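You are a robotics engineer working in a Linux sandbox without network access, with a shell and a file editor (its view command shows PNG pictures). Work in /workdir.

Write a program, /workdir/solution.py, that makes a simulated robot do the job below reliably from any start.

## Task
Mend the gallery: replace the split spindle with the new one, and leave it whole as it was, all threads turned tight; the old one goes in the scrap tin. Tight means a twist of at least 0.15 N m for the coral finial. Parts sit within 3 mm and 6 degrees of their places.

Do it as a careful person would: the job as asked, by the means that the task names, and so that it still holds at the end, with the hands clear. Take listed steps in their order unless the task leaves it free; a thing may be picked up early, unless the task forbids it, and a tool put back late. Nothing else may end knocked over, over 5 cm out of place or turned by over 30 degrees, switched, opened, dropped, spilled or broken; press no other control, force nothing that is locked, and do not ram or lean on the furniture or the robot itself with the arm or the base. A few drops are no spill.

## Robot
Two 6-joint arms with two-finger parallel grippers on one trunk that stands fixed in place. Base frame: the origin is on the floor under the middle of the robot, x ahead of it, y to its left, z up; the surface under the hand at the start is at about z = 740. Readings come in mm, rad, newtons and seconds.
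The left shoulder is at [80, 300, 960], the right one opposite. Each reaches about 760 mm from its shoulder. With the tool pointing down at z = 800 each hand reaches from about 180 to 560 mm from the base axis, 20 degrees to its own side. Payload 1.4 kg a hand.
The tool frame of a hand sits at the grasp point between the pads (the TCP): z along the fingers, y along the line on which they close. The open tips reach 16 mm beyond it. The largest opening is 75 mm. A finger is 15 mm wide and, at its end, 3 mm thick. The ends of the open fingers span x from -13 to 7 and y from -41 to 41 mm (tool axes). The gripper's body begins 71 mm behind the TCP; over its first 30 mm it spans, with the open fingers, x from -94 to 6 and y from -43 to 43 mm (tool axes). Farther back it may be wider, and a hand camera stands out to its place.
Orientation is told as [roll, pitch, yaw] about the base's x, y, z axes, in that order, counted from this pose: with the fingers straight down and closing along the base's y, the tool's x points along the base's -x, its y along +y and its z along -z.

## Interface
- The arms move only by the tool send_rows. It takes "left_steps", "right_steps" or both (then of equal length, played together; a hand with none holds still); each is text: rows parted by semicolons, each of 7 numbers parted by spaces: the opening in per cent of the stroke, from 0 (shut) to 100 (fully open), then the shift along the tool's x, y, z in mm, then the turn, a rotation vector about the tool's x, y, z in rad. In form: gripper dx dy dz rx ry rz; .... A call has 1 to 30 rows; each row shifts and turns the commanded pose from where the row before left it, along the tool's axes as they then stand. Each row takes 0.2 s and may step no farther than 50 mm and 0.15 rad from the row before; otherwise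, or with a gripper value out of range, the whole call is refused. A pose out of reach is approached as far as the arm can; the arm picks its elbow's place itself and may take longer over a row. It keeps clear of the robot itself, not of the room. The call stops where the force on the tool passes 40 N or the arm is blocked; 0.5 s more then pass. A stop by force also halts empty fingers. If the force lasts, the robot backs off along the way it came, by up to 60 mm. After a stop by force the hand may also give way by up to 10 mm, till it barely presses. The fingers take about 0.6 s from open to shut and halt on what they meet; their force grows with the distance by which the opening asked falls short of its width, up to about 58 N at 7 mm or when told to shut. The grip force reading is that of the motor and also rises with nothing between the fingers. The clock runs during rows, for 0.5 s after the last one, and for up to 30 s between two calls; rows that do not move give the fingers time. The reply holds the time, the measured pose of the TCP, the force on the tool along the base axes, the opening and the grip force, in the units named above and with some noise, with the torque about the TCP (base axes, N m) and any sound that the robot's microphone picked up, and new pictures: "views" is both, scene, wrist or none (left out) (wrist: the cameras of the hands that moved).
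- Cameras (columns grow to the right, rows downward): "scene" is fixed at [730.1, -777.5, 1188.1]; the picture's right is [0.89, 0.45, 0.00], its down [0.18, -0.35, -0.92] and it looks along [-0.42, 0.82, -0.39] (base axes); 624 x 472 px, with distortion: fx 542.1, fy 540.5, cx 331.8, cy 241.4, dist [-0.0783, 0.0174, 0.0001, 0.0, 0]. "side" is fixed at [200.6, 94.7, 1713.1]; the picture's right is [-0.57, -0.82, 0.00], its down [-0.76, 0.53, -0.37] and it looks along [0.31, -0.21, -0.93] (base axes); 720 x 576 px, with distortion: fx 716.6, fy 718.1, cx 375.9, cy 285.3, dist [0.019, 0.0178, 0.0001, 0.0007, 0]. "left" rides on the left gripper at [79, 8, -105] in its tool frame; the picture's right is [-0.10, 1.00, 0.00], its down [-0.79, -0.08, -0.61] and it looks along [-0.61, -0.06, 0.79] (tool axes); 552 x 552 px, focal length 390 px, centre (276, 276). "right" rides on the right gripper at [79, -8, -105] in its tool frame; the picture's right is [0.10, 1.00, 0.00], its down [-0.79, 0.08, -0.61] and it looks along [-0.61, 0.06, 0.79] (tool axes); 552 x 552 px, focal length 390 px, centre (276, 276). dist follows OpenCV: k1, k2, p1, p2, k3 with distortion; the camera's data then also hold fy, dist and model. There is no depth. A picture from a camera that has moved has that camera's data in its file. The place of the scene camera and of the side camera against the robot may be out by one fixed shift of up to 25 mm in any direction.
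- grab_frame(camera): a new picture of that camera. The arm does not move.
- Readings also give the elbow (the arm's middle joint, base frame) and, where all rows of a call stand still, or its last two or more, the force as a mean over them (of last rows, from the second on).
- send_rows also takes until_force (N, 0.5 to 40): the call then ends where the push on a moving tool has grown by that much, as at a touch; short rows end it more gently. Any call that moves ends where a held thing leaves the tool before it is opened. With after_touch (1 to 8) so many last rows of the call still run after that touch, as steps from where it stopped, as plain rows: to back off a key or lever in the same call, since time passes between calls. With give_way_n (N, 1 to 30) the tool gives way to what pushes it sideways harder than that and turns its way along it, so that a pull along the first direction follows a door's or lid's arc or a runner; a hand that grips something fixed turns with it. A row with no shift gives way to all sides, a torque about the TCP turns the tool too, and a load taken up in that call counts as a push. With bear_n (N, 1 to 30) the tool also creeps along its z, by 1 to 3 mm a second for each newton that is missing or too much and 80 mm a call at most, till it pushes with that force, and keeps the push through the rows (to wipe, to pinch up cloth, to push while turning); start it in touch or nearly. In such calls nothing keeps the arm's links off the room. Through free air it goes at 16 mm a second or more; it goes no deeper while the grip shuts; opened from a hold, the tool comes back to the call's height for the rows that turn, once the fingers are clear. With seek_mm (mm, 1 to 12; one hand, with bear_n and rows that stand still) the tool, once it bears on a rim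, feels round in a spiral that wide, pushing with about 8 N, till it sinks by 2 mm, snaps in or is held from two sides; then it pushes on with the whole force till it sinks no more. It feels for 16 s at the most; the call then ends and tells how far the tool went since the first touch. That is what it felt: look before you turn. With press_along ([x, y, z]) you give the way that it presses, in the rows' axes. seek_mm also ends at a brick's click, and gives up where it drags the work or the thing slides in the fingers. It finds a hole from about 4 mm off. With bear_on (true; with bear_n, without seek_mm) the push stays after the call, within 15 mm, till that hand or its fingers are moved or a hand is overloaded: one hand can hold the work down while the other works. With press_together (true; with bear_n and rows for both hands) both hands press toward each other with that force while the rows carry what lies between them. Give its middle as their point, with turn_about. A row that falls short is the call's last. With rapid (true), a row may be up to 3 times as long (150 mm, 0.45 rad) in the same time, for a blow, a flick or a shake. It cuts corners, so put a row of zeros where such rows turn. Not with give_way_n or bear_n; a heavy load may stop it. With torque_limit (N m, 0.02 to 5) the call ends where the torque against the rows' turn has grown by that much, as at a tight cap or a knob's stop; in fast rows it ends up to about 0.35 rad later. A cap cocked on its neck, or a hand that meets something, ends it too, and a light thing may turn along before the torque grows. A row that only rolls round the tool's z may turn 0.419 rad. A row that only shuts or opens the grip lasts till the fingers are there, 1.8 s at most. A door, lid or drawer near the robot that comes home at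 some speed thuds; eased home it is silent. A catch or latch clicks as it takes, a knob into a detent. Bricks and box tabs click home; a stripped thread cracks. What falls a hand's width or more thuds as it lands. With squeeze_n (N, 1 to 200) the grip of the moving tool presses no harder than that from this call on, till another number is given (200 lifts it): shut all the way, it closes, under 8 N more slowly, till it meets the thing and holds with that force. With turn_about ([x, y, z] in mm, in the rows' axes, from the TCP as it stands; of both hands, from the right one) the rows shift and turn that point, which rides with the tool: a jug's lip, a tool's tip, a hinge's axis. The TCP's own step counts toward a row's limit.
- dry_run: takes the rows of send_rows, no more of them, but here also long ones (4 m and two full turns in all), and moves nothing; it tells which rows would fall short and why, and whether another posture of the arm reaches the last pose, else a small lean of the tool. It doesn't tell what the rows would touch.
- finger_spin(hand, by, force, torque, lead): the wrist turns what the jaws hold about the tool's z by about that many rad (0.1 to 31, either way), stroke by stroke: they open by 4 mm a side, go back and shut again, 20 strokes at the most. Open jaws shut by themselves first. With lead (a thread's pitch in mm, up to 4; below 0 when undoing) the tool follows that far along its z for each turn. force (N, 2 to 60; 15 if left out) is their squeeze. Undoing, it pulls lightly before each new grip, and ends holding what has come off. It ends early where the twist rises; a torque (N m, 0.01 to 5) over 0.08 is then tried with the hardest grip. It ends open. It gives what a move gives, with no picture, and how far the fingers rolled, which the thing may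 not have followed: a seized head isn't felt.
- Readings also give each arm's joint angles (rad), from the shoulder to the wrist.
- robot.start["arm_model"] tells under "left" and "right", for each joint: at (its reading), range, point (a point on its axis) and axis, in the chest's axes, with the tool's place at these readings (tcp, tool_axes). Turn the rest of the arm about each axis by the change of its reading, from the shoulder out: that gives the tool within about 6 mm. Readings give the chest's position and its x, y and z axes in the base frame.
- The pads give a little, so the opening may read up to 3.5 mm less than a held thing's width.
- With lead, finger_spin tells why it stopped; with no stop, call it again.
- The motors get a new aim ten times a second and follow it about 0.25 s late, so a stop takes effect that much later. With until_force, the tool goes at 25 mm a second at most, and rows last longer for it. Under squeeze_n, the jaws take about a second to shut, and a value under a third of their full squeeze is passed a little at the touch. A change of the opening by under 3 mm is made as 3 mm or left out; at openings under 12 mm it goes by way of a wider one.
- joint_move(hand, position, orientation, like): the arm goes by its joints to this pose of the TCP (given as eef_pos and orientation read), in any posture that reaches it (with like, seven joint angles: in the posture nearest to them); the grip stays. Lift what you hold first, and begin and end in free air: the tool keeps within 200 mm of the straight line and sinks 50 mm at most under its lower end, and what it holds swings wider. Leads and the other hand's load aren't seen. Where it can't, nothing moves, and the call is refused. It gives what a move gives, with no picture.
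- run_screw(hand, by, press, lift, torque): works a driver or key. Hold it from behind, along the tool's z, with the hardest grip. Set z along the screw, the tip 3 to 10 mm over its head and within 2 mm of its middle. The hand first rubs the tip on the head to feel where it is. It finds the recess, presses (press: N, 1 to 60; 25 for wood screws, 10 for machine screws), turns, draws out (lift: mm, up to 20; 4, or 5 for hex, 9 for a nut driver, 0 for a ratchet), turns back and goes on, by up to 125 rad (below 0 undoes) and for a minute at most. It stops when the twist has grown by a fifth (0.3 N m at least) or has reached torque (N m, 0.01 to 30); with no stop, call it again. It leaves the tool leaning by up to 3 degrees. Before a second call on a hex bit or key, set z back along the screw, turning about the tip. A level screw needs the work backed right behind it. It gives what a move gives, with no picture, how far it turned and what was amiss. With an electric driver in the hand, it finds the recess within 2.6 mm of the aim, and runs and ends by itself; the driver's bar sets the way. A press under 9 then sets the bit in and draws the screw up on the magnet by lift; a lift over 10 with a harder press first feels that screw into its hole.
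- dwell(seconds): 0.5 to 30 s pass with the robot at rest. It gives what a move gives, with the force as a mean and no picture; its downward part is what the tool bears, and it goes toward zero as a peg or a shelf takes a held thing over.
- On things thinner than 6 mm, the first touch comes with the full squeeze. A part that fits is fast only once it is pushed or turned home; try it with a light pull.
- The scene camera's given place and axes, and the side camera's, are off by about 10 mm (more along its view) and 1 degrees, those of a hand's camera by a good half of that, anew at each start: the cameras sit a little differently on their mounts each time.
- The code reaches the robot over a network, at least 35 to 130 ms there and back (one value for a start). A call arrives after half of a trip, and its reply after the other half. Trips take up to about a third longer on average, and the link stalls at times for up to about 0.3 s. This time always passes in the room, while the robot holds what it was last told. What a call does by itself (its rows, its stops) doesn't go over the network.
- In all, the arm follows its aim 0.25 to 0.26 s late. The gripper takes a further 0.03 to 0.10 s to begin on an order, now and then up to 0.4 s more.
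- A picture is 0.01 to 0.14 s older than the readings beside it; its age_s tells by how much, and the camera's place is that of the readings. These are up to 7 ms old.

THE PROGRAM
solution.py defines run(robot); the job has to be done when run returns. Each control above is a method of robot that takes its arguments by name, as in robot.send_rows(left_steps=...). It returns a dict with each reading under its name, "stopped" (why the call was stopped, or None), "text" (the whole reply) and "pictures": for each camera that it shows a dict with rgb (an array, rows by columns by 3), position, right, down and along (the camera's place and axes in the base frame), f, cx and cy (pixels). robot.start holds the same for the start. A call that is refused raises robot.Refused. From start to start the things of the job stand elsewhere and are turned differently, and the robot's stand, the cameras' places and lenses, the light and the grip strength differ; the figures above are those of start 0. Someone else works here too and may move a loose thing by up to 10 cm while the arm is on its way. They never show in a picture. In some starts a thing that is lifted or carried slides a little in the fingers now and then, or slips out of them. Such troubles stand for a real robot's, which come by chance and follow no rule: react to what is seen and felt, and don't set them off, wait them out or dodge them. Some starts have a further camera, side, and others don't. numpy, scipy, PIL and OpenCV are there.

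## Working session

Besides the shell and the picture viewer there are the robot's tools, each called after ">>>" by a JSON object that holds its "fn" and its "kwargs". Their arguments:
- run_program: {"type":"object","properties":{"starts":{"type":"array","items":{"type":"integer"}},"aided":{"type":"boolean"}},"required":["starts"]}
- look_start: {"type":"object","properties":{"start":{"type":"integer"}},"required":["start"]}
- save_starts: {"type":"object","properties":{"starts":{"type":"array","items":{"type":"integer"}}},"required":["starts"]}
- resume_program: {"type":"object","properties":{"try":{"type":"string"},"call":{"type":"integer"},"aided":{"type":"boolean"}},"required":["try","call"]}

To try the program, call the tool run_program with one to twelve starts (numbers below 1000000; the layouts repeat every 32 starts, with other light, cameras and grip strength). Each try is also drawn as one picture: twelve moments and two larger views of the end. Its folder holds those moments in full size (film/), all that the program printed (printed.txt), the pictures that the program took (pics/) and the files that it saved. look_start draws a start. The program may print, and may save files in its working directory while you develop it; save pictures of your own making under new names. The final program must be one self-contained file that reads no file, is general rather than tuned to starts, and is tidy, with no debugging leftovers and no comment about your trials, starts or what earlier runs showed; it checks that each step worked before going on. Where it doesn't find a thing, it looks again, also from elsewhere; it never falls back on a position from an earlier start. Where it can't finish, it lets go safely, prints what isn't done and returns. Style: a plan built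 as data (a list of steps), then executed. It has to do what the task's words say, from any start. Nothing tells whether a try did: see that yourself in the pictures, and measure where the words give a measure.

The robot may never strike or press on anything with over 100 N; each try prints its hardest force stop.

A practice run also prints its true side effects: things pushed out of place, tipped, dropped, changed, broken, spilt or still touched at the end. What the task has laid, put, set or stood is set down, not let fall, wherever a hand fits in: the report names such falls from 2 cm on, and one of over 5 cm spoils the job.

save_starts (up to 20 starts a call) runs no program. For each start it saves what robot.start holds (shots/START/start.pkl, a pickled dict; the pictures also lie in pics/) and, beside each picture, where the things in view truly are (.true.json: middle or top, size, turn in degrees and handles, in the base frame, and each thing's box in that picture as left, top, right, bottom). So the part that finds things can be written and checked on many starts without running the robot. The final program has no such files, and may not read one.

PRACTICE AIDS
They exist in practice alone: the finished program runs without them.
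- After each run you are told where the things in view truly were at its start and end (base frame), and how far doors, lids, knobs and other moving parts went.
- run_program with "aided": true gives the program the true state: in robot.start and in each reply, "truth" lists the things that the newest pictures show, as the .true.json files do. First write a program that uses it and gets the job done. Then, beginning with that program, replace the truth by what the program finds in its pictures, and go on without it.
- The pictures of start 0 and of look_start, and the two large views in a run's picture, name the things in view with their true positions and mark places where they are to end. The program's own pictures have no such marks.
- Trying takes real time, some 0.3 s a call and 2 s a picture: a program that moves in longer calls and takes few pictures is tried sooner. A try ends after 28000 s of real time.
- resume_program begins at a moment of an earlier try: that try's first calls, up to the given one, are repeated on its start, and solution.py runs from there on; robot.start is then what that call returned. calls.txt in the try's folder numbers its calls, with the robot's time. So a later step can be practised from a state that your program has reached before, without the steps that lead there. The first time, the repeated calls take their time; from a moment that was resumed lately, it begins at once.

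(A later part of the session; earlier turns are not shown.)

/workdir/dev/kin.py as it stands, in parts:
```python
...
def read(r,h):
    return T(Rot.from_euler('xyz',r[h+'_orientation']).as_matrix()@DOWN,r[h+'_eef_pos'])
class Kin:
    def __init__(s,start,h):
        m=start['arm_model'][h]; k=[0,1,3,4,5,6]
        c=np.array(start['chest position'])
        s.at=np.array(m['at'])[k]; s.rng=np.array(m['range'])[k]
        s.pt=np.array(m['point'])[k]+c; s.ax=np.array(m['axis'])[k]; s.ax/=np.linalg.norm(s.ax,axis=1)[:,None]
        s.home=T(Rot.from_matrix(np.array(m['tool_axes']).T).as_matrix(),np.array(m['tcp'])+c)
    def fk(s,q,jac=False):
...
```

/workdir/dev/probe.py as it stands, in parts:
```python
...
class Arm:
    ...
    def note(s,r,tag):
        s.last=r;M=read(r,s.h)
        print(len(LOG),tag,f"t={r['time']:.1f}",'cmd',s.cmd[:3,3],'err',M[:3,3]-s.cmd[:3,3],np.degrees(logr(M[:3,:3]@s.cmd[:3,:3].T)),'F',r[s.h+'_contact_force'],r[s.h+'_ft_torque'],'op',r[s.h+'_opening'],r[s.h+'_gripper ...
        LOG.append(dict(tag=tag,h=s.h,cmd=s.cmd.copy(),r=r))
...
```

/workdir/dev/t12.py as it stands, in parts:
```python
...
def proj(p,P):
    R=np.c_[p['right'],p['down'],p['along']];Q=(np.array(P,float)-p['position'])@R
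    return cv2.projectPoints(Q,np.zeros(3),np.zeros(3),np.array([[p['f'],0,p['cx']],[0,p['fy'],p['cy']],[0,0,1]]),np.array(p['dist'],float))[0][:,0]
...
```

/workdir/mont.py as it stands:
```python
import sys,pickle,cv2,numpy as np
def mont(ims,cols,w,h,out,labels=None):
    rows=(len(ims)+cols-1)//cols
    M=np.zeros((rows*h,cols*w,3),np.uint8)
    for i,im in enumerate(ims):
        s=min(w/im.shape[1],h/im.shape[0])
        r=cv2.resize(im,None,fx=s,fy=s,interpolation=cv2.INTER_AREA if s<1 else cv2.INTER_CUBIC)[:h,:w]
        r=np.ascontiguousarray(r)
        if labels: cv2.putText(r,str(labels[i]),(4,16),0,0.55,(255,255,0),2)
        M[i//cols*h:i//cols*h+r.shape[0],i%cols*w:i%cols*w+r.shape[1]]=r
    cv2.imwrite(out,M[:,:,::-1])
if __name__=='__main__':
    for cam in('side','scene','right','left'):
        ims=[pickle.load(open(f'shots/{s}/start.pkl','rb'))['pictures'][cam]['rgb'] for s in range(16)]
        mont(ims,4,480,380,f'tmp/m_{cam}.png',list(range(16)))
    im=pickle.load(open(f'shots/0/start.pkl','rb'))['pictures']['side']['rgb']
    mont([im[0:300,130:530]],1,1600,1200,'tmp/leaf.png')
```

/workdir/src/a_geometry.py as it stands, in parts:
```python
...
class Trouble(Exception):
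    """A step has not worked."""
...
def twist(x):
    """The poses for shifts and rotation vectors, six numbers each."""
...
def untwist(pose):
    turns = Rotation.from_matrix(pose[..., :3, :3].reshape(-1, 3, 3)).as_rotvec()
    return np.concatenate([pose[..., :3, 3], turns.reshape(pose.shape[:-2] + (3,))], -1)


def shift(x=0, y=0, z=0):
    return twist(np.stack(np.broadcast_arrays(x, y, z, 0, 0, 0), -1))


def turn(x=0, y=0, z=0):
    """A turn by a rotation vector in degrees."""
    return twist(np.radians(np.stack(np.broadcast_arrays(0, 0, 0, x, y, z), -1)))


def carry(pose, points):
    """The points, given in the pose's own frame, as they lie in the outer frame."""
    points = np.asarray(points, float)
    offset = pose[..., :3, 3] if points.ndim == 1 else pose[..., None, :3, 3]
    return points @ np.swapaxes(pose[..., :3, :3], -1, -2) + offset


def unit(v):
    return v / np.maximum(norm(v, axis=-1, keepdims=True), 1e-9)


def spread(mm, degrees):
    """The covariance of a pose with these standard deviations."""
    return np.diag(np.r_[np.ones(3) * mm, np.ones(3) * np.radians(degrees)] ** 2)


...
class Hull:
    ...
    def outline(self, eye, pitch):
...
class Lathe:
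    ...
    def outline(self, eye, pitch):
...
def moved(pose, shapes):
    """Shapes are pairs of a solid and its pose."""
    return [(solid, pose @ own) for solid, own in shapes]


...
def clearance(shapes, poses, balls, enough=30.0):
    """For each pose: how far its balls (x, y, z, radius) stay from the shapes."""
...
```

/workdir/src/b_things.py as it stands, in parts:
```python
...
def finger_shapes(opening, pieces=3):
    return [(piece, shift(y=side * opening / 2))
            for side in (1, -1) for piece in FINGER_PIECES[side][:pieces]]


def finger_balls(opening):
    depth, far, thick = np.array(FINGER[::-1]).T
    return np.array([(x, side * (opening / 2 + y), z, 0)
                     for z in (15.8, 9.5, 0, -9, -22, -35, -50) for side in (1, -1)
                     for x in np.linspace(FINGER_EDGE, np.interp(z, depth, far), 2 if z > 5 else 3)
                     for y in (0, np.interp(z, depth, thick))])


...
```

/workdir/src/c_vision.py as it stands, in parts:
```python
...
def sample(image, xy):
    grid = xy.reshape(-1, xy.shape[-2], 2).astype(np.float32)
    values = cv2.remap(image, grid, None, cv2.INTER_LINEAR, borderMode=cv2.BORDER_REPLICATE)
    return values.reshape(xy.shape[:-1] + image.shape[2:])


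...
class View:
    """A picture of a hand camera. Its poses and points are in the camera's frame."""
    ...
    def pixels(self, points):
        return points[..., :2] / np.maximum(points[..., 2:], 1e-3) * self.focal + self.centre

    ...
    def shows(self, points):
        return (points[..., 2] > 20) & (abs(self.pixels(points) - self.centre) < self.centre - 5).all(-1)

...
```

```bash
cd /workdir; cat > src/d_arm.py <<'E'
# ---------------------------------------------------------------- the arms

class Part:
    """A loose thing: where it belongs, and where it was last known to be."""

    def __init__(self, name, kind, home):
        self.name, self.kind, self.home, self.pose = name, kind, home, home
        self.shapes = [(SOLIDS[kind], SAME)]
        self.held = False

    @property
    def seated(self):
        return self.pose is self.home and not self.held


class Scene:
    def __init__(self):
        self.parts = {}

    def add(self, name, kind, home):
        self.parts[name] = Part(name, kind, home)

    def shapes(self, wanted):
        return [shape for part in self.parts.values() if not part.held and wanted(part)
                for shape in moved(part.pose, part.shapes)]

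    def everything(self, but=None):
        return LANDMARKS + FITTINGS + self.shapes(lambda part: part is not but)


class Chain:
    """An arm's six joints as the robot describes them."""
    MOVING = [0, 1, 3, 4, 5, 6]

    def __init__(self, start, side):
        model, chest = start['arm_model'][side], np.array(start['chest position'])
        self.rest, self.limits, points, axes = (
            np.array(model[key])[self.MOVING] for key in ('at', 'range', 'point', 'axis'))
        self.points, self.axes = points + chest, unit(axes)
        self.screws = np.zeros((6, 4, 4))
        self.screws[:, :3, :3] = np.cross(np.eye(3), self.axes[:, None])
        self.screws[:, :3, 3] = np.cross(self.points, self.axes)
        self.tool = twist(np.r_[model['tcp'] + chest,
                                Rotation.from_matrix(np.transpose(model['tool_axes'])).as_rotvec()])
        upper_arm, forearm = unit(np.diff(points[1:4], axis=0))
        self.limits[2, 0] = self.rest[2] - np.arccos(upper_arm @ forearm) + 0.2

    def links(self, joints):
        angles = (joints - self.rest)[..., None, None]
        turns = SAME + np.sin(angles) * self.screws + (1 - np.cos(angles)) * (self.screws @ self.screws)
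        links = [turns[..., 0, :, :]]
        for index in range(1, 6):
            links.append(links[-1] @ turns[..., index, :, :])
        return np.stack(links, -3)

    def forward(self, joints):
        return self.links(joints)[..., -1, :, :] @ self.tool

    def inverse(self, goals):
        """The joints for these poses, and by how much they miss them."""
        bearing = goals[..., :2, 3] - self.points[0, :2]
        joints = np.tile(self.rest, goals.shape[:-2] + (1,))
        joints[..., 0], joints[..., 5] = np.arctan2(bearing[..., 1], bearing[..., 0]), 0
        for _ in range(30):
            links = self.links(joints)
            pose = links[..., -1, :, :] @ self.tool
            miss = np.concatenate([(goals - pose)[..., :3, 3], 200 * untwist(goals @ inv(pose))[..., 3:]], -1)
            if abs(miss).max() < 0.02:
                break
            axes = (links[..., :3, :3] @ self.axes[..., None])[..., 0]
            points = (links[..., :3, :3] @ self.points[..., None])[..., 0] + links[..., :3, 3]
            slope = np.concatenate([np.cross(axes, pose[..., None, :3, 3] - points), 200 * axes], -1)
            step = np.linalg.solve(slope @ np.swapaxes(slope, -1, -2) + 25 * np.eye(6),
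                                   slope @ miss[..., None])[..., 0]
            step /= np.maximum(1, abs(step).max(-1, keepdims=True) / 0.4)
            joints = np.clip(joints + step, *self.limits.T)
        return joints, norm(miss, axis=-1)


# How far the true arm may differ from its readings: the pose of its base, the zeros of its joints,
# their play, which changes as the arm moves, and the pose of the fingers on the wrist.
BASE, ZEROS, PLAY, WRIST = (slice(first, first + 6) for first in range(0, 24, 6))
DOUBT = np.r_[25, 25, 6, np.radians([0.7, 0.7, 7]), np.radians([0.5, 0.6, 0.6, 4, 3, 3]),
              np.radians([0.1, 0.1, 0.15, 0.25, 0.25, 0.2]), 1, 1, 1, np.radians([0.6, 0.6, 0.6])]
FRICTION_LAG = np.radians(0.25)
SHIVER = np.radians([0.5 * (1 - row / 10) * (-1) ** row for row in range(11)])[:, None] * [1, 1, -1, 1, 1, 1]


class Arm:
    def __init__(self, robot, side, scene):
        self.robot, self.side, self.scene = robot, side, scene
        self.chain = Chain(robot.start, side)
        self.base, self.errors, self.cov = SAME, np.zeros(24), np.diag(DOUBT ** 2)
        self.opening, self.part, self.hold = STROKE, None, None
        self.take_readings(robot.start)
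        self.start_afresh()
        self.looked_from = self.joints
        self.mount = self.find_fingers(robot.start['pictures'][side])

    # ------------------------------------------------------------ readings and true poses

    def read(self, name):
        return np.array(self.reply[f'{self.side}_{name}'])

    def take_readings(self, reply):
        self.reply = reply
        turned = Rotation.from_euler('xyz', self.read('orientation')).as_rotvec()
        self.joints, _ = self.chain.inverse(twist(np.r_[self.read('eef_pos'), turned]) @ DOWN)

    def start_afresh(self):
        """Take the place where the arm stands as the one that it is told."""
        self.aim, self.told = self.joints, self.chain.forward(self.joints)
        self.trim, self.lead = np.zeros(6), np.zeros(6)

    def pose_at(self, joints, errors=None):
        errors = self.errors if errors is None else errors
        read = self.chain.forward(joints + errors[..., ZEROS] + errors[..., PLAY])
        return twist(errors[..., BASE]) @ self.base @ read @ twist(errors[..., WRIST])

    @property
    def pose(self):
        return self.pose_at(self.joints)

    def joints_for(self, poses):
        """The joints for these true poses, and how far they stay from their limits (below 0: no way)."""
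        true, miss = self.chain.inverse(
            inv(twist(self.errors[BASE]) @ self.base) @ poses @ inv(twist(self.errors[WRIST])))
        joints = true - self.errors[ZEROS] - self.errors[PLAY]
        low, high = self.chain.limits.T
        margin = np.minimum(np.minimum(true, joints) - low, high - np.maximum(true, joints)).min(-1)
        return joints, np.where(miss < 0.5, margin, -1)

    # ------------------------------------------------------------ looking

    def find_fingers(self, picture):
        """The tool frame as the hand's camera truly sees it."""
        axes = Rotation.from_matrix(np.c_[picture['right'], picture['down'], picture['along']])
        mount = inv(twist(np.r_[picture['position'], axes.as_rotvec()])) @ self.chain.forward(self.joints)
        view = View(picture)
        for breadth in (1.0, 0.3):
            fit = view.fit(moved(mount, finger_shapes(self.read('opening'), 2)), SAME,
                           spread((4, 4, 10), 0.6 * breadth), [(PALM, mount @ shift(z=2))], 1.2, breadth)
            mount = fit.pose @ mount
        return mount

    def hand_shapes(self):
        return moved(self.mount, finger_shapes(self.read('opening')) + [(PALM, SAME)])

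    def picture(self):
        reply = self.robot.grab_frame(camera=self.side)
        self.take_readings(reply)
        return View(reply['pictures'][self.side])

    def look(self, view=None, breadth=1.0):
        """Take a picture, and learn from the gallery in it where the hand truly is."""
        self.view = view or self.picture()
        keep = np.ones(24)
        keep[PLAY] = 0.9 * np.exp(-abs(self.joints - self.looked_from).sum())
        self.errors, self.looked_from = self.errors * keep, self.joints
        self.cov = self.cov * np.outer(keep, keep) + np.diag((1 - keep ** 2) * DOUBT ** 2)

        back = inv(self.pose)
        slope = -untwist(back @ self.pose_at(self.joints, self.errors + 1e-4 * np.eye(24))).T / 1e-4
        floor = spread(0.25, 0.08)
        expected = slope @ self.cov @ slope.T + floor
        marks = LANDMARKS + self.scene.shapes(lambda part: part.seated)
        others = moved(self.mount @ back, FITTINGS + self.scene.shapes(lambda part: not part.seated))
        others += self.hand_shapes() + (moved(self.mount @ self.hold, self.part.shapes) if self.part else [])
        fit = self.view.fit(moved(back, marks), self.mount, 4 * expected, others, breadth=0.7 * breadth)
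        self.sure = fit.share > 0.55 and fit.count > 30
        if self.sure:
            weight = fit.weight / 3 + 1e-4 * inv(expected)
            measured = np.linalg.solve(3 * weight, (fit.weight + inv(4 * expected)) @ fit.offset)
            gain = self.cov @ slope.T @ inv(expected + inv(weight))
            self.errors = self.errors + gain @ measured
            self.cov = self.cov - gain @ slope @ self.cov
        self.eye = (fit.pose if self.sure else self.mount) @ back
        return self.sure

    def sight(self, part, pose, cov, breadth=1.0):
        """Look for a part near a pose in the newest picture: the fit, with its pose in the gallery."""
        others = moved(self.eye, self.scene.everything(but=part)) + self.hand_shapes()
        if self.part not in (None, part):
            others += moved(self.mount @ self.hold, self.part.shapes)
        fit = self.view.fit(part.shapes, self.eye @ pose, cov, others, 1.5, breadth)
        fit.pose = inv(self.eye) @ fit.pose
        return fit

    # ------------------------------------------------------------ moving

    def send(self, joints, openings, **options):
        """Send these joints as rows; tell whether all of them ran."""
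        poses = self.chain.forward(joints + self.trim)
        openings = np.broadcast_to(openings, len(poses))
        for first in range(0, len(poses), 30):
            some = poses[first:first + 30]
            steps = untwist(inv(np.concatenate([[self.told], some[:-1]])) @ some)
            rows = np.c_[openings[first:first + 30] * 100 / STROKE, steps]
            text = ';'.join(' '.join(f'{number:.6f}' for number in row) for row in rows)
            self.take_readings(self.robot.send_rows(**{f'{self.side}_steps': text}, **options))
            self.told, self.opening = some[-1], openings[first + len(some) - 1]
            if self.reply['stopped']:
                self.start_afresh()
                return False
        return True

    def run(self, path, pace=40.0, swing=0.13, **options):
        """Go along a path of joints, at most so many mm and rad a row, leading the friction."""
        path = np.vstack([self.aim, path])
        steps = untwist(inv(self.chain.forward(path[:-1])) @ self.chain.forward(path[1:]))
        times = np.r_[0, np.cumsum(np.maximum(norm(steps[:, :3], axis=1) / pace,
                                              norm(steps[:, 3:], axis=1) / swing) + 1e-6)]
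        ticks = np.linspace(0, times[-1], int(np.ceil(times[-1])) + 1)[1:]
        rows = []
        for joints in np.transpose([np.interp(ticks, times, joint) for joint in path.T]):
            self.lead = np.clip(self.lead + 2 * (joints - self.aim), -FRICTION_LAG, FRICTION_LAG)
            self.aim = joints
            rows.append(joints + self.lead)
        return self.send(np.array(rows + rows[-1:]), self.opening, **options)

    def glide(self, *poses, **options):
        """Go through the poses in straight lines."""
        path = []
        for here, there in zip((self.pose_at(self.aim), *poses), poses):
            path.append(here @ twist(np.linspace(0, 1, 9)[1:, None] * untwist(inv(here) @ there)))
        return self.run(self.joints_for(np.concatenate(path))[0], **options)

    def settle(self, pose, within=0.5):
        """Come to rest right at a pose: a dying shiver takes the joints through their friction."""
        self.glide(pose, pace=15) if abs(untwist(inv(self.pose_at(self.aim)) @ pose) * [1, 1, 1, 80, 80, 80]).max() > 5 else None
        self.aim, self.lead = self.joints_for(pose)[0], np.zeros(6)
        for gain in (1, 0.7, 0.5, 0.5):
            self.send(self.aim + SHIVER, self.opening)
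            self.trim += gain * np.clip(self.aim - self.joints, -0.02, 0.02)
            if norm((self.pose - pose)[:3, 3]) < within:
                break

    def grip(self, opening, **options):
        self.send(np.array([self.aim + self.lead]), opening, **options)
        return float(self.read('opening'))

    def obstacles(self, but=None):
        return self.scene.everything(but) + SURROUNDS + [(ROBOT_TRUNK, twist(self.errors[BASE]) @ self.base)]

    def travel(self, pose=None, joints=None):
        """Go to a pose through free air, by the shortest of many ways that keeps clear."""
        goal = self.joints_for(pose)[0] if joints is None else joints
        balls = np.vstack([HAND_BALLS, finger_balls(self.read('opening'))] +
                          ([part_balls(self.part, self.hold)] if self.part else []))
        obstacles, ends = self.obstacles(), np.array([self.aim, goal])
        room = clearance(obstacles, self.pose_at(ends), balls)
        random = np.random.default_rng(0)
        ways = [ends] + [np.array([self.aim, *(np.linspace(*ends, 9)[stops] + raised), goal])
                         for size in np.linspace(0.05, 0.6, 40) for stops in ([4], [1, 7], [0, 8])
                         for raised in [size * (random.normal(size=6) * [0.2, 0.5, 0.5, 0.5, 0.1, 0.3] + [0, -1, 0, 0.6, 0, 0])]]
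        best = None
        for way in sorted(ways, key=lambda way: norm(np.diff(way, axis=0), axis=1).sum()):
            way[1:-1] = np.clip(way[1:-1], *(self.chain.limits + [0.1, -0.1]).T)
            path = np.vstack([np.linspace(a, b, int(abs(b - a).max() / 0.03) + 2) for a, b in zip(way, way[1:])])
            poses = self.pose_at(path)
            from_ends = norm(poses[:, None, :3, 3] - poses[[0, -1], :3, 3], axis=2)
            wanted = np.minimum(18, (room - 1 + from_ends / 6).min(1))
            lack = (wanted - clearance(obstacles, poses, balls)).max()
            if best is None or lack < best[0]:
                best = lack, path
            if lack <= 0:
                break
        if best[0] > 12 or not self.run(best[1], pace=28 if self.part else 42):
            raise Trouble(f'the {self.side} arm found no free way')


def part_balls(part, hold):
    """Balls that fill a held part, in the tool frame."""
    solid = part.shapes[0][0]
    radius = np.median(solid.high - solid.low) / 2
    half = np.maximum((solid.high - solid.low) / 2 - radius, 0)
    line = (solid.low + solid.high) / 2 + np.linspace(-half, half, int(2 * half.max() / radius) + 2)
    return np.c_[carry(hold, line), np.full(len(line), radius)]


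E
cat > src/e_job.py <<'E'
# ---------------------------------------------------------------- the job

def hand_pose(point, heading, tilt):
    """The tool with its pads at a point and its fingers leaning forward along a heading."""
    return shift(*point) @ turn(z=heading) @ turn(y=-np.asarray(tilt)) @ DOWN @ inv(shift(*PAD))


# Where the right hand waits and looks round from, in the robot's frame: point, heading, tilt.
LOOKOUTS = [((200, -400, 1040), 48, 10), ((280, -260, 1060), 15, 5), ((280, -200, 1060), 70, 10),
            ((260, -380, 1060), -15, 10)]


class Job:
    def __init__(self, robot):
        self.scene = Scene()
        self.arms = [Arm(robot, side, self.scene) for side in ('right', 'left')]
        self.busy = None
        for side, x in zip(('left', 'right'), POSTS):
            self.scene.add(f'{side} finial', 'finial', shift(x, 0, 130))
            self.scene.add(f'{side} collar', 'collar', shift(x, 0, 123))
        self.scene.add('cap', 'cap', shift(z=114))
        self.scene.add('rail', 'rail', shift(z=POST_TOP))
        for x in SOCKETS:
            self.scene.add(f'spindle at {x}', 'spindle', shift(x, 0, BASE_TOP - 10))

    @staticmethod
    def lookout(arm, index=0):
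        (x, y, z), heading, tilt = LOOKOUTS[index]
        sign = 1 if arm.side == 'right' else -1
        return arm.chain.inverse(hand_pose((x, sign * y, z), sign * heading, tilt))[0]

    def guess_gallery(self, views):
        """The gallery's pose in the robot's frame that best explains the colours in these views."""
        probes = [('teal', 1.0, [(x, y, 38) for x in range(-150, 151, 60) for y in (-88, -55, -20)]),
                  ('teal', -1.0, [(x, -125, 20) for x in range(-150, 151, 100)]
                   + [(x, y, 30) for x in (-195, 195) for y in (-80, -20)]),
                  ('oak', 0.6, [(x, 0, 120) for x in range(-120, 121, 40)]),
                  ('coral', 0.4, [(x, 0, 150) for x in POSTS])]
        best = (-np.inf, None)
        xs, ys = np.mgrid[250:680:10, -480:481:10].reshape(2, -1)
        for heading in range(-180, 1, 6):
            poses = shift(xs, ys, BOARD_HEIGHT) @ turn(z=heading)
            score = 0
            for eye, view in views:
                for paint, weight, points in probes:
                    seen = carry(eye @ poses, points)
                    painted = sample(view.map(paint, 4), view.pixels(seen)) * view.shows(seen)
                    score = score + weight * painted.mean(1)
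            if score.max() > best[0]:
                best = score.max(), poses[score.argmax()]
        return best[1]

    def find_gallery(self):
        for arm in self.arms:
            arm.glide(shift(z=90) @ arm.pose)
        for arm in self.arms:
            for index in range(len(LOOKOUTS)):
                arm.run(np.linspace(arm.aim, self.lookout(arm, index), 20))
                view = arm.picture()
                arm.base = inv(self.guess_gallery([(arm.mount @ inv(arm.chain.forward(arm.joints)), view)]))
                if arm.look(view, breadth=0.4):
                    break
            else:
                raise Trouble('the gallery is not to be seen')
            self.get_bearings(arm)

    def get_bearings(self, arm):
        """Look at the gallery from two more places, to tell the arm's errors apart."""
        for point, tilt in (((330, 170, 1040), 0), ((230, 280, 990), 25)):
            point = carry(arm.base, np.multiply(point, [1, -1 if arm.side == 'right' else 1, 1]))
            heading = np.degrees(np.arctan2(40 - point[1], -point[0]))
            arm.travel(hand_pose(point, heading, tilt))
            arm.look()
        arm.travel(joints=self.lookout(arm))


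PLAN = [
    ('find_gallery',),
]


def run(robot):
    job = Job(robot)
    for action, *details in PLAN:
        getattr(job, action)(*details)
E
cat > dev/wrap.py <<'E'
"""dev harness: logs, overlays, checkpoints"""
import sys,os,pickle,time,glob,types,traceback
import numpy as np,cv2
np.set_printoptions(precision=2,suppress=True,linewidth=220)
def load():
    m=types.ModuleType('mend');sys.modules['mend']=m
    for f in sorted(glob.glob('/workdir/src/*.py')): exec(compile(open(f).read(),f,'exec'),m.__dict__)
    return m
m=load()
LOG=None;S=types.SimpleNamespace(calls=0,pic=0,t=0,truth=None,real=time.time())
def log(*a):
    if LOG: print(f'[{S.calls} {S.t:.0f}s]',*a,file=LOG,flush=True)
m.log=log
def six(M): return m.untwist(M)*[1,1,1,57.3,57.3,57.3]
class Robot:
    def __init__(s,r): s.r=r;s.start=r.start;s.Refused=r.Refused
    def __getattr__(s,n):
        if n.startswith('__'): raise AttributeError(n)
        def f(**k):
            r=getattr(s.r,n)(**k);S.calls+=1;S.t=r.get('time',S.t)
            if 'truth' in r and r.get('pictures'): S.truth=r['truth']
            ex=[l for l in r['text'].split('\n') if not l.startswith(('left_','right_','time','chest','left joints','right joints'))and l.strip()]
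            if r['stopped'] or ex: log('   !!',n,r['stopped'],ex)
            return r
        return f
def patch():
    V=m.View;init,fit=V.__init__,V.fit
    def i(s,p):
        init(s,p);S.pic+=1;s.id=S.pic;s.k=0;cv2.imwrite(f'v{s.id:03d}.png',s.rgb[:,:,::-1])
    def f(s,shapes,frame,cov,others,pitch=3,breadth=1.):
        r=fit(s,shapes,frame,cov,others,pitch,breadth)
        P=s.outline(shapes,r.pose,others,pitch)[0]
        with open('fits.pkl','ab') as o: pickle.dump((s.id,s.k,s.pixels(m.carry(r.pose,P)).astype(np.float32)),o)
        s.k+=1
        log(f'  fit v{s.id}',shapes[0][0].paint,len(shapes),f'share {r.share:.2f} n {r.count}','off',None if r.offset is None else r.offset*[1,1,1,57.3,57.3,57.3])
        return r
    V.__init__,V.fit=i,f
    send=m.Arm.send
    def sd(s,j,o,**k):
        r=send(s,j,o,**k);who='<'.join(x.name for x in traceback.extract_stack()[-2:-5:-1])
        A=s.pose_at(s.aim)
        log(s.side[0],who,len(j),'pad',m.carry(s.pose,m.PAD),'err',(s.pose-A)[:3,3],'F',s.read('contact_force'),s.read('ft_torque'),'op',s.read('opening'),s.read('gripper_force'),k or '')
        return r
    m.Arm.send=sd
def checkpoint(job,i):
    keep=[(a.robot,getattr(a,'view',None),a.reply) for a in job.arms]
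    for a in job.arms: a.robot=None;a.view=None;a.reply={k:v for k,v in a.reply.items() if k!='pictures'}
    pickle.dump((i,job),open(f'ck{S.calls}.pkl','wb'))
    for a,k in zip(job.arms,keep): a.robot,a.view,a.reply=k
def begin(robot,resume=None):
    global LOG
    LOG=open('log.txt','w');patch();robot=Robot(robot)
    if resume:
        i,job=pickle.load(open(resume,'rb'));S.calls=int(resume.split('ck')[-1][:-4])
        for a in job.arms: a.robot=robot
    else: i,job=0,m.Job(robot)
    return i,job
def steps(job,i=0,stop=None):
    for k in range(i,len(m.PLAN) if stop is None else stop):
        a,*d=m.PLAN[k];checkpoint(job,k);log('=====',k,a,d,f'real {time.time()-S.real:.0f}');getattr(job,a)(*d)
    checkpoint(job,stop)
    log('===== end',f'real {time.time()-S.real:.0f} cpu {time.process_time():.0f}')
E
cat > ov.py <<'E'
import sys,pickle,cv2,glob,numpy as np
from mont import mont
# ov.py RUN "[ids]" cols size [crop half] [raw]
def get(run,i,crop=0,raw=False,at=None):
    run=glob.glob(f'runs/{run}')[0];F=[]
    try:
        with open(run+'/fits.pkl','rb') as o:
            while 1: F.append(pickle.load(o))
    except (EOFError,FileNotFoundError): pass
    sc=4 if crop else 2
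    im=cv2.resize(cv2.imread(f'{run}/v{i:03d}.png')[:,:,::-1],None,fx=sc,fy=sc,interpolation=cv2.INTER_CUBIC);c=np.array([276,276])
    for j,k,xy in F:
        if j==i and not raw:
            for p in xy: cv2.circle(im,tuple((((p+.5)*sc-.5)*16).astype(int)),16,[(0,0,255),(255,0,0),(0,255,0),(255,0,255)][k%4],-1,cv2.LINE_AA,4)
    if crop: x,y=np.clip(c-crop,0,552-2*crop)*sc;im=im[y:y+2*crop*sc,x:x+2*crop*sc]
    return im[::-1,::-1]
if __name__=='__main__':
    ids=list(eval(sys.argv[2]));crop=int(sys.argv[5]) if len(sys.argv)>5 else 0
    runs=sys.argv[1].split(',')
    mont([get(r,i,crop,len(sys.argv)>6) for r in runs for i in ids],int(sys.argv[3]),int(sys.argv[4]),int(sys.argv[4]),'tmp/pm.png',[f'{r[9:]}:{i}' for r in runs for i in ids])
E
cat > solution.py <<'E'
import sys
sys.path.insert(0,'/workdir/dev')
from wrap import *
def run(robot):
    i,job=begin(robot)
    steps(job,i)
    for a in job.arms: log(a.side,a.errors*np.r_[1,1,1,[57.3]*15,1,1,1,[57.3]*3],six(m.inv(m.twist(a.errors[:6])@a.base)))
E
python3 -c "
import sys;sys.path.insert(0,'dev')
import wrap,pickle,types,numpy as np
m=wrap.m
r=types.SimpleNamespace(start=pickle.load(open('shots/23/start.pkl','rb')))
j=m.Job(r)
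for a in j.arms:
  print(a.joints,a.read('joint angles'),a.chain.limits[2],wrap.six(m.inv(a.mount)))
  for i in range(4): print(j.lookout(a,i))
"
```

```text
[-0.97  0.45  1.67  1.02  1.58 -0.97] [-0.97  0.45  0.    1.67  1.02  1.58 -0.97] [0.44 3.05] [ 76.73  -2.39 -95.67 -30.61 -27.75  81.  ]
[-0.55 -0.34  1.81  1.54  1.4  -1.38]
[ 0.19 -0.05  1.51  1.54  1.56 -0.07]
[ 0.46 -0.06  1.52  1.54  1.45 -0.75]
[-0.37 -0.16  1.61  1.52  1.55 -0.11]
[ 0.    0.47  1.63  1.04  1.57 -0.  ] [ 0.    0.47  0.    1.63  1.04  1.57 -0.  ] [0.44 3.05] [ 71.95   8.31 -93.39 -28.65 -30.76  92.58]
[-0.55 -0.34  1.81  1.54  1.4  -1.39]
[ 0.19 -0.05  1.51  1.54  1.56 -0.07]
[ 0.46 -0.06  1.52  1.54  1.45 -0.75]
[-0.37 -0.16  1.61  1.52  1.55 -0.11]
```

```bash
cd /workdir; python3 - <<'E'
s=open('src/e_job.py').read()
s=s.replace("""[((200, -400, 1040), 48, 10), ((280, -260, 1060), 15, 5), ((280, -200, 1060), 70, 10),
            ((260, -380, 1060), -15, 10)]""","""[((270, -370, 1050), 42, 32), ((310, -250, 1060), 15, 28), ((260, -130, 1060), 65, 30),
            ((300, -380, 1060), -15, 28)]""")
s=s.replace("(((330, 170, 1040), 0), ((230, 280, 990), 25))","(((350, 150, 1010), 15), ((260, 250, 990), 35))")
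open('src/e_job.py','w').write(s)
import sys;sys.path.insert(0,'dev')
import wrap,pickle,types,numpy as np
m=wrap.m
r=types.SimpleNamespace(start=pickle.load(open('shots/23/start.pkl','rb')))
j=m.Job(r);a=j.arms[0]
for i in range(4): print(j.lookout(a,i))
for p,t in(((350,-150,1010),15),((260,-250,990),35)):
  for h in(-20,20,60,80): print(h,a.chain.inverse(m.hand_pose(p,h,t)))
E
```

```text
[-0.56 -0.28  1.78  1.48  1.04 -1.25]
[ 0.19 -0.31  1.77  1.19  1.53 -0.07]
[ 0.61 -0.28  1.75  1.2   1.32 -0.46]
[-0.33 -0.31  1.78  1.19  1.54 -0.06]
-20 (array([0.49, 0.16, 1.49, 1.31, 1.76, 0.82]), np.float64(0.0006608068163554101))
20 (array([0.48, 0.13, 1.53, 1.22, 1.6 , 0.13]), np.float64(0.005271051776200711))
60 (array([ 0.47,  0.15,  1.51,  1.26,  1.43, -0.56]), np.float64(9.898105483217548e-05))
80 (array([ 0.47,  0.17,  1.48,  1.33,  1.36, -0.91]), np.float64(0.003203840540429443))
-20 (array([ 0.47, -0.57,  2.22,  1.05,  2.  ,  0.72]), np.float64(0.0020963937298175118))
20 (array([ 0.2 , -0.68,  2.29,  0.93,  1.49, -0.12]), np.float64(0.0003057555167548979))
60 (array([-0.03, -0.49,  2.17,  1.14,  1.04, -0.99]), np.float64(0.0028920623389424227))
80 (array([-0.07, -0.34,  2.07,  1.34,  0.96, -1.44]), np.float64(9.396365478751385e-05))
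```

>>> {"fn": "run_program", "kwargs": {"starts": [0,1,3,23]}}

```text
start 0: the program crashed; ended at 6 s after 4 calls; force stops 0; side effects: none; picture: runs/006_start0/film.png
truly, at the start (base frame, mm): spindle middle [508.0, -70.0, 822.0], turned -90.0 degrees; spindle middle [488.0, -425.0, 796.0], turned -90.0 degrees; spindle middle [508.0, -160.0, 822.0], turned -90.0 degrees; spindle middle [508.0, -205.0, 822.0], turned -90.0 degrees; spindle middle [508.0, -250.0, 822.0], turned -90.0 degrees; gallery rail middle [508.0, -160.0, 859.0], turned -90.0 degrees; oak capping strip middle [508.0, -160.0, 870.0], turned -90.0 degrees; brass collar middle [508.0, -20.0, 878.0], turned -90.0 degrees; brass collar middle [508.0, -300.0, 878.0], turned -90.0 degrees; coral finial middle [508.0, -20.0, 899.0], turned -90.0 degrees; coral finial middle [508.0, -300.0, 899.0], turned -90.0 degrees; split spindle middle [508.0, -115.0, 822.0], turned -90.0 degrees; scrap tray top [528.0, 140.0, 756.0], turned -90.0 degrees; repair work board middle [443.0, -160.0, 753.0], turned -90.0 degrees; dresser gallery middle [473.0, -160.0, 822.0], turned -90.0 degrees; scrap tin middle [528.0, 140.0, 764.0], turned -90.0 degrees
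truly, at the end (base frame, mm): spindle middle [508.0, -70.0, 822.0], turned -90.0 degrees; spindle middle [488.0, -425.0, 796.0], turned -90.0 degrees; spindle middle [508.0, -160.0, 822.0], turned -90.0 degrees; spindle middle [508.0, -205.0, 822.0], turned -90.0 degrees; spindle middle [508.0, -250.0, 822.0], turned -90.0 degrees; gallery rail middle [508.0, -160.0, 859.0], turned -90.0 degrees; oak capping strip middle [508.0, -160.0, 870.0], turned -90.0 degrees; brass collar middle [508.0, -20.0, 878.0], turned -90.0 degrees; brass collar middle [508.0, -300.0, 878.0], turned -90.0 degrees; coral finial middle [508.0, -20.0, 899.0], turned -90.0 degrees; coral finial middle [508.0, -300.0, 899.0], turned -90.0 degrees; split spindle middle [508.0, -115.0, 822.0], turned -90.0 degrees; scrap tray top [528.0, 140.0, 756.0], turned -90.0 degrees; scrap tin middle [528.0, 140.0, 764.0], turned -90.0 degrees; repair work board middle [443.0, -160.0, 753.0], turned -90.0 degrees; dresser gallery middle [473.0, -160.0, 822.0], turned -90.0 degrees
Traceback (most recent call last):
  File "solution.py", line 6, in run
    steps(job,i)
    ~~~~~^^^^^^^
  File "/workdir/dev/wrap.py", line 60, in steps
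    a,*d=m.PLAN[k];checkpoint(job,k);log('=====',k,a,d,f'real {time.time()-S.real:.0f}');getattr(job,a)(*d)
                                                                                         ~~~~~~~~~~~~~~^^^^
  File "/workdir/src/e_job.py", line 59, in find_gallery
    view = arm.picture()
  File "/workdir/src/d_arm.py", line 151, in picture
    self.take_readings(reply)
    ~~~~~~~~~~~~~~~~~~^^^^^^^
  File "/workdir/src/d_arm.py", line 107, in take_readings
    turned = Rotation.from_euler('xyz', self.read('orientation')).as_rotvec()
                                        ~~~~~~~~~^^^^^^^^^^^^^^^
  File "/workdir/src/d_arm.py", line 103, in read
    return np.array(self.reply[f'{self.side}_{name}'])
                    ~~~~~~~~~~^^^^^^^^^^^^^^^^^^^^^^^
KeyError: 'right_orientation'

start 1: the program crashed; ended at 6 s after 4 calls; force stops 0; side effects: none; picture: runs/006_start1/film.png
truly, at the start (base frame, mm): spindle middle [338.0, 239.0, 822.0], turned -45.0 degrees; spindle middle [575.0, -26.0, 796.0], turned -45.0 degrees; spindle middle [402.0, 175.0, 822.0], turned -45.0 degrees; spindle middle [433.0, 144.0, 822.0], turned -45.0 degrees; spindle middle [465.0, 112.0, 822.0], turned -45.0 degrees; gallery rail middle [402.0, 175.0, 859.0], turned -45.0 degrees; oak capping strip middle [402.0, 175.0, 870.0], turned -45.0 degrees; brass collar middle [303.0, 274.0, 878.0], turned -45.0 degrees; brass collar middle [501.0, 76.0, 878.0], turned -45.0 degrees; coral finial middle [303.0, 274.0, 899.0], turned -45.0 degrees; coral finial middle [501.0, 76.0, 899.0], turned -45.0 degrees; split spindle middle [370.0, 207.0, 822.0], turned -45.0 degrees; scrap tray top [204.0, 402.0, 756.0], turned -45.0 degrees; gallery leaflet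 middle [545.0, 358.0, 873.0], turned -47.0 degrees; dresser gallery middle [377.0, 151.0, 822.0], turned -45.0 degrees; repair work board middle [356.0, 129.0, 753.0], turned -45.0 degrees
truly, at the end (base frame, mm): spindle middle [338.0, 239.0, 822.0], turned -45.0 degrees; spindle middle [575.0, -26.0, 796.0], turned -45.0 degrees; spindle middle [402.0, 175.0, 822.0], turned -45.0 degrees; spindle middle [433.0, 144.0, 822.0], turned -45.0 degrees; spindle middle [465.0, 112.0, 822.0], turned -45.0 degrees; gallery rail middle [402.0, 175.0, 859.0], turned -45.0 degrees; oak capping strip middle [402.0, 175.0, 870.0], turned -45.0 degrees; brass collar middle [303.0, 274.0, 878.0], turned -45.0 degrees; brass collar middle [501.0, 76.0, 878.0], turned -45.0 degrees; coral finial middle [303.0, 274.0, 899.0], turned -45.0 degrees; coral finial middle [501.0, 76.0, 899.0], turned -45.0 degrees; split spindle middle [370.0, 207.0, 822.0], turned -45.0 degrees; scrap tray top [204.0, 402.0, 756.0], turned -45.0 degrees; gallery leaflet middle [545.0, 358.0, 873.0], turned -47.0 degrees; dresser gallery middle [377.0, 151.0, 822.0], turned -45.0 degrees; repair work board middle [356.0, 129.0, 753.0], turned -45.0 degrees
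Traceback (most recent call last):
  File "solution.py", line 6, in run
    steps(job,i)
    ~~~~~^^^^^^^
  File "/workdir/dev/wrap.py", line 60, in steps
    a,*d=m.PLAN[k];checkpoint(job,k);log('=====',k,a,d,f'real {time.time()-S.real:.0f}');getattr(job,a)(*d)
                                                                                         ~~~~~~~~~~~~~~^^^^
  File "/workdir/src/e_job.py", line 59, in find_gallery
    view = arm.picture()
  File "/workdir/src/d_arm.py", line 151, in picture
    self.take_readings(reply)
    ~~~~~~~~~~~~~~~~~~^^^^^^^
  File "/workdir/src/d_arm.py", line 107, in take_readings
    turned = Rotation.from_euler('xyz', self.read('orientation')).as_rotvec()
                                        ~~~~~~~~~^^^^^^^^^^^^^^^
  File "/workdir/src/d_arm.py", line 103, in read
    return np.array(self.reply[f'{self.side}_{name}'])
                    ~~~~~~~~~~^^^^^^^^^^^^^^^^^^^^^^^
KeyError: 'right_orientation'

start 3: the program crashed; ended at 6 s after 4 calls; force stops 0; side effects: none; picture: runs/006_start3/film.png
truly, at the start (base frame, mm): spindle middle [408.0, 80.0, 822.0], turned -90.0 degrees; spindle middle [388.0, -275.0, 796.0], turned -90.0 degrees; spindle middle [408.0, -10.0, 822.0], turned -90.0 degrees; spindle middle [408.0, -55.0, 822.0], turned -90.0 degrees; spindle middle [408.0, -100.0, 822.0], turned -90.0 degrees; gallery rail middle [408.0, -10.0, 859.0], turned -90.0 degrees; oak capping strip middle [408.0, -10.0, 870.0], turned -90.0 degrees; brass collar middle [408.0, 130.0, 878.0], turned -90.0 degrees; brass collar middle [408.0, -150.0, 878.0], turned -90.0 degrees; coral finial middle [408.0, 130.0, 899.0], turned -90.0 degrees; coral finial middle [408.0, -150.0, 899.0], turned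 -90.0 degrees; split spindle middle [408.0, 35.0, 822.0], turned -90.0 degrees; scrap tray top [428.0, 290.0, 756.0], turned -90.0 degrees; scrap tin middle [428.0, 290.0, 764.0], turned -90.0 degrees; paint-spattered t-shirt middle [675.0, 364.0, 780.0], its own corners (two of the hem, then the upper outer ends) [[557.0, 373.0, 742.0], [686.0, 383.0, 741.0], [573.0, 258.0, 741.0], [602.0, 433.0, 741.0]], the middle of its top edge [808.0, 338.0, 746.0], 13% lying open; repair work board middle [343.0, -10.0, 753.0], turned -90.0 degrees
truly, at the end (base frame, mm): spindle middle [408.0, 80.0, 822.0], turned -90.0 degrees; spindle middle [388.0, -275.0, 796.0], turned -90.0 degrees; spindle middle [408.0, -10.0, 822.0], turned -90.0 degrees; spindle middle [408.0, -55.0, 822.0], turned -90.0 degrees; spindle middle [408.0, -100.0, 822.0], turned -90.0 degrees; gallery rail middle [408.0, -10.0, 859.0], turned -90.0 degrees; oak capping strip middle [408.0, -10.0, 870.0], turned -90.0 degrees; brass collar middle [408.0, 130.0, 878.0], turned -90.0 degrees; brass collar middle [408.0, -150.0, 878.0], turned -90.0 degrees; coral finial middle [408.0, 130.0, 899.0], turned -90.0 degrees; coral finial middle [408.0, -150.0, 899.0], turned -90.0 degrees; split spindle middle [408.0, 35.0, 822.0], turned -90.0 degrees; scrap tray top [428.0, 290.0, 756.0], turned -90.0 degrees; scrap tin middle [428.0, 290.0, 764.0], turned -90.0 degrees; paint-spattered t-shirt middle [675.0, 364.0, 780.0], its own corners (two of the hem, then the upper outer ends) [[557.0, 373.0, 742.0], [686.0, 383.0, 741.0], [573.0, 258.0, 741.0], [602.0, 433.0, 741.0]], the middle of its top edge [808.0, 338.0, 746.0], 13% lying open; dresser gallery middle [373.0, -10.0, 822.0], turned -90.0 degrees
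Traceback (most recent call last):
  File "solution.py", line 6, in run
    steps(job,i)
    ~~~~~^^^^^^^
  File "/workdir/dev/wrap.py", line 60, in steps
    a,*d=m.PLAN[k];checkpoint(job,k);log('=====',k,a,d,f'real {time.time()-S.real:.0f}');getattr(job,a)(*d)
                                                                                         ~~~~~~~~~~~~~~^^^^
  File "/workdir/src/e_job.py", line 59, in find_gallery
    view = arm.picture()
  File "/workdir/src/d_arm.py", line 151, in picture
    self.take_readings(reply)
    ~~~~~~~~~~~~~~~~~~^^^^^^^
  File "/workdir/src/d_arm.py", line 107, in take_readings
    turned = Rotation.from_euler('xyz', self.read('orientation')).as_rotvec()
                                        ~~~~~~~~~^^^^^^^^^^^^^^^
  File "/workdir/src/d_arm.py", line 103, in read
    return np.array(self.reply[f'{self.side}_{name}'])
                    ~~~~~~~~~~^^^^^^^^^^^^^^^^^^^^^^^
KeyError: 'right_orientation'

start 23: the program crashed; ended at 6 s after 4 calls; force stops 0; side effects: none; picture: runs/006_start23/film.png
truly, at the start (base frame, mm): spindle middle [508.0, -120.0, 822.0], turned -90.0 degrees; spindle middle [488.0, -475.0, 796.0], turned -90.0 degrees; spindle middle [508.0, -210.0, 822.0], turned -90.0 degrees; spindle middle [508.0, -255.0, 822.0], turned -90.0 degrees; spindle middle [508.0, -300.0, 822.0], turned -90.0 degrees; gallery rail middle [508.0, -210.0, 859.0], turned -90.0 degrees; oak capping strip middle [508.0, -210.0, 870.0], turned -90.0 degrees; brass collar middle [508.0, -70.0, 878.0], turned -90.0 degrees; brass collar middle [508.0, -350.0, 878.0], turned -90.0 degrees; coral finial middle [508.0, -70.0, 899.0], turned -90.0 degrees; coral finial middle [508.0, -350.0, 899.0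], turned -90.0 degrees; split spindle middle [508.0, -165.0, 822.0], turned -90.0 degrees; scrap tray top [528.0, 90.0, 756.0], turned -90.0 degrees; scrap tin middle [528.0, 90.0, 764.0], turned -90.0 degrees; paint-spattered t-shirt middle [775.0, 164.0, 780.0], its own corners (two of the hem, then the upper outer ends) [[657.0, 173.0, 742.0], [786.0, 183.0, 741.0], [673.0, 58.0, 741.0], [702.0, 233.0, 741.0]], the middle of its top edge [908.0, 138.0, 746.0], 13% lying open
truly, at the end (base frame, mm): spindle middle [508.0, -120.0, 822.0], turned -90.0 degrees; spindle middle [488.0, -475.0, 796.0], turned -90.0 degrees; spindle middle [508.0, -210.0, 822.0], turned -90.0 degrees; spindle middle [508.0, -255.0, 822.0], turned -90.0 degrees; spindle middle [508.0, -300.0, 822.0], turned -90.0 degrees; gallery rail middle [508.0, -210.0, 859.0], turned -90.0 degrees; oak capping strip middle [508.0, -210.0, 870.0], turned -90.0 degrees; brass collar middle [508.0, -70.0, 878.0], turned -90.0 degrees; brass collar middle [508.0, -350.0, 878.0], turned -90.0 degrees; coral finial middle [508.0, -70.0, 899.0], turned -90.0 degrees; coral finial middle [508.0, -350.0, 899.0], turned -90.0 degrees; split spindle middle [508.0, -165.0, 822.0], turned -90.0 degrees; scrap tray top [528.0, 90.0, 756.0], turned -90.0 degrees; scrap tin middle [528.0, 90.0, 764.0], turned -90.0 degrees; repair work board middle [443.0, -210.0, 753.0], turned -90.0 degrees; dresser gallery middle [473.0, -210.0, 822.0], turned -90.0 degrees
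Traceback (most recent call last):
  File "solution.py", line 6, in run
    steps(job,i)
    ~~~~~^^^^^^^
  File "/workdir/dev/wrap.py", line 60, in steps
    a,*d=m.PLAN[k];checkpoint(job,k);log('=====',k,a,d,f'real {time.time()-S.real:.0f}');getattr(job,a)(*d)
                                                                                         ~~~~~~~~~~~~~~^^^^
  File "/workdir/src/e_job.py", line 59, in find_gallery
    view = arm.picture()
  File "/workdir/src/d_arm.py", line 151, in picture
    self.take_readings(reply)
    ~~~~~~~~~~~~~~~~~~^^^^^^^
  File "/workdir/src/d_arm.py", line 107, in take_readings
    turned = Rotation.from_euler('xyz', self.read('orientation')).as_rotvec()
                                        ~~~~~~~~~^^^^^^^^^^^^^^^
  File "/workdir/src/d_arm.py", line 103, in read
    return np.array(self.reply[f'{self.side}_{name}'])
                    ~~~~~~~~~~^^^^^^^^^^^^^^^^^^^^^^^
KeyError: 'right_orientation'
```

```bash
cd /workdir; python3 - <<'E'
s=open('src/d_arm.py').read()
s=s.replace("""        reply = self.robot.grab_frame(camera=self.side)
        self.take_readings(reply)
        return View(reply['pictures'][self.side])""","""        return View(self.robot.grab_frame(camera=self.side)['pictures'][self.side])""")
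open('src/d_arm.py','w').write(s)
E
cat > solution.py <<'E'
import sys
sys.path.insert(0,'/workdir/dev')
from wrap import *
def main(robot):
    i,job=begin(robot)
    steps(job,i)
    for a in job.arms: log(a.side,a.errors*np.r_[1,1,1,[57.3]*15,1,1,1,[57.3]*3],six(m.inv(m.twist(a.errors[:6])@a.base)))
def run(robot):
    try: main(robot)
    except Exception as e: log(traceback.format_exc());print('EXC',repr(e))
E
```

```text
(no output)
```

>>> {"fn": "run_program", "kwargs": {"starts": [0]}}

```text
start 0: the program ran to its end; ended at 23 s after 16 calls; force stops 0; side effects: none; picture: runs/007_start0/film.png
truly, at the start (base frame, mm): spindle middle [508.0, -70.0, 822.0], turned -90.0 degrees; spindle middle [488.0, -425.0, 796.0], turned -90.0 degrees; spindle middle [508.0, -160.0, 822.0], turned -90.0 degrees; spindle middle [508.0, -205.0, 822.0], turned -90.0 degrees; spindle middle [508.0, -250.0, 822.0], turned -90.0 degrees; gallery rail middle [508.0, -160.0, 859.0], turned -90.0 degrees; oak capping strip middle [508.0, -160.0, 870.0], turned -90.0 degrees; brass collar middle [508.0, -20.0, 878.0], turned -90.0 degrees; brass collar middle [508.0, -300.0, 878.0], turned -90.0 degrees; coral finial middle [508.0, -20.0, 899.0], turned -90.0 degrees; coral finial middle [508.0, -300.0, 899.0], turned -90.0 degrees; split spindle middle [508.0, -115.0, 822.0], turned -90.0 degrees; scrap tray top [528.0, 140.0, 756.0], turned -90.0 degrees; repair work board middle [443.0, -160.0, 753.0], turned -90.0 degrees; dresser gallery middle [473.0, -160.0, 822.0], turned -90.0 degrees; scrap tin middle [528.0, 140.0, 764.0], turned -90.0 degrees
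truly, at the end (base frame, mm): spindle middle [508.0, -70.0, 822.0], turned -90.0 degrees; spindle middle [488.0, -425.0, 796.0], turned -90.0 degrees; spindle middle [508.0, -160.0, 822.0], turned -90.0 degrees; spindle middle [508.0, -205.0, 822.0], turned -90.0 degrees; spindle middle [508.0, -250.0, 822.0], turned -90.0 degrees; gallery rail middle [508.0, -160.0, 859.0], turned -90.0 degrees; oak capping strip middle [508.0, -160.0, 870.0], turned -90.0 degrees; brass collar middle [508.0, -20.0, 878.0], turned -90.0 degrees; brass collar middle [508.0, -300.0, 878.0], turned -90.0 degrees; coral finial middle [508.0, -20.0, 899.0], turned -90.0 degrees; coral finial middle [508.0, -300.0, 899.0], turned -90.0 degrees; split spindle middle [508.0, -115.0, 822.0], turned -90.0 degrees; scrap tray top [528.0, 140.0, 756.0], turned -90.0 degrees; repair work board middle [443.0, -160.0, 753.0], turned -90.0 degrees; dresser gallery middle [473.0, -160.0, 822.0], turned -90.0 degrees
```

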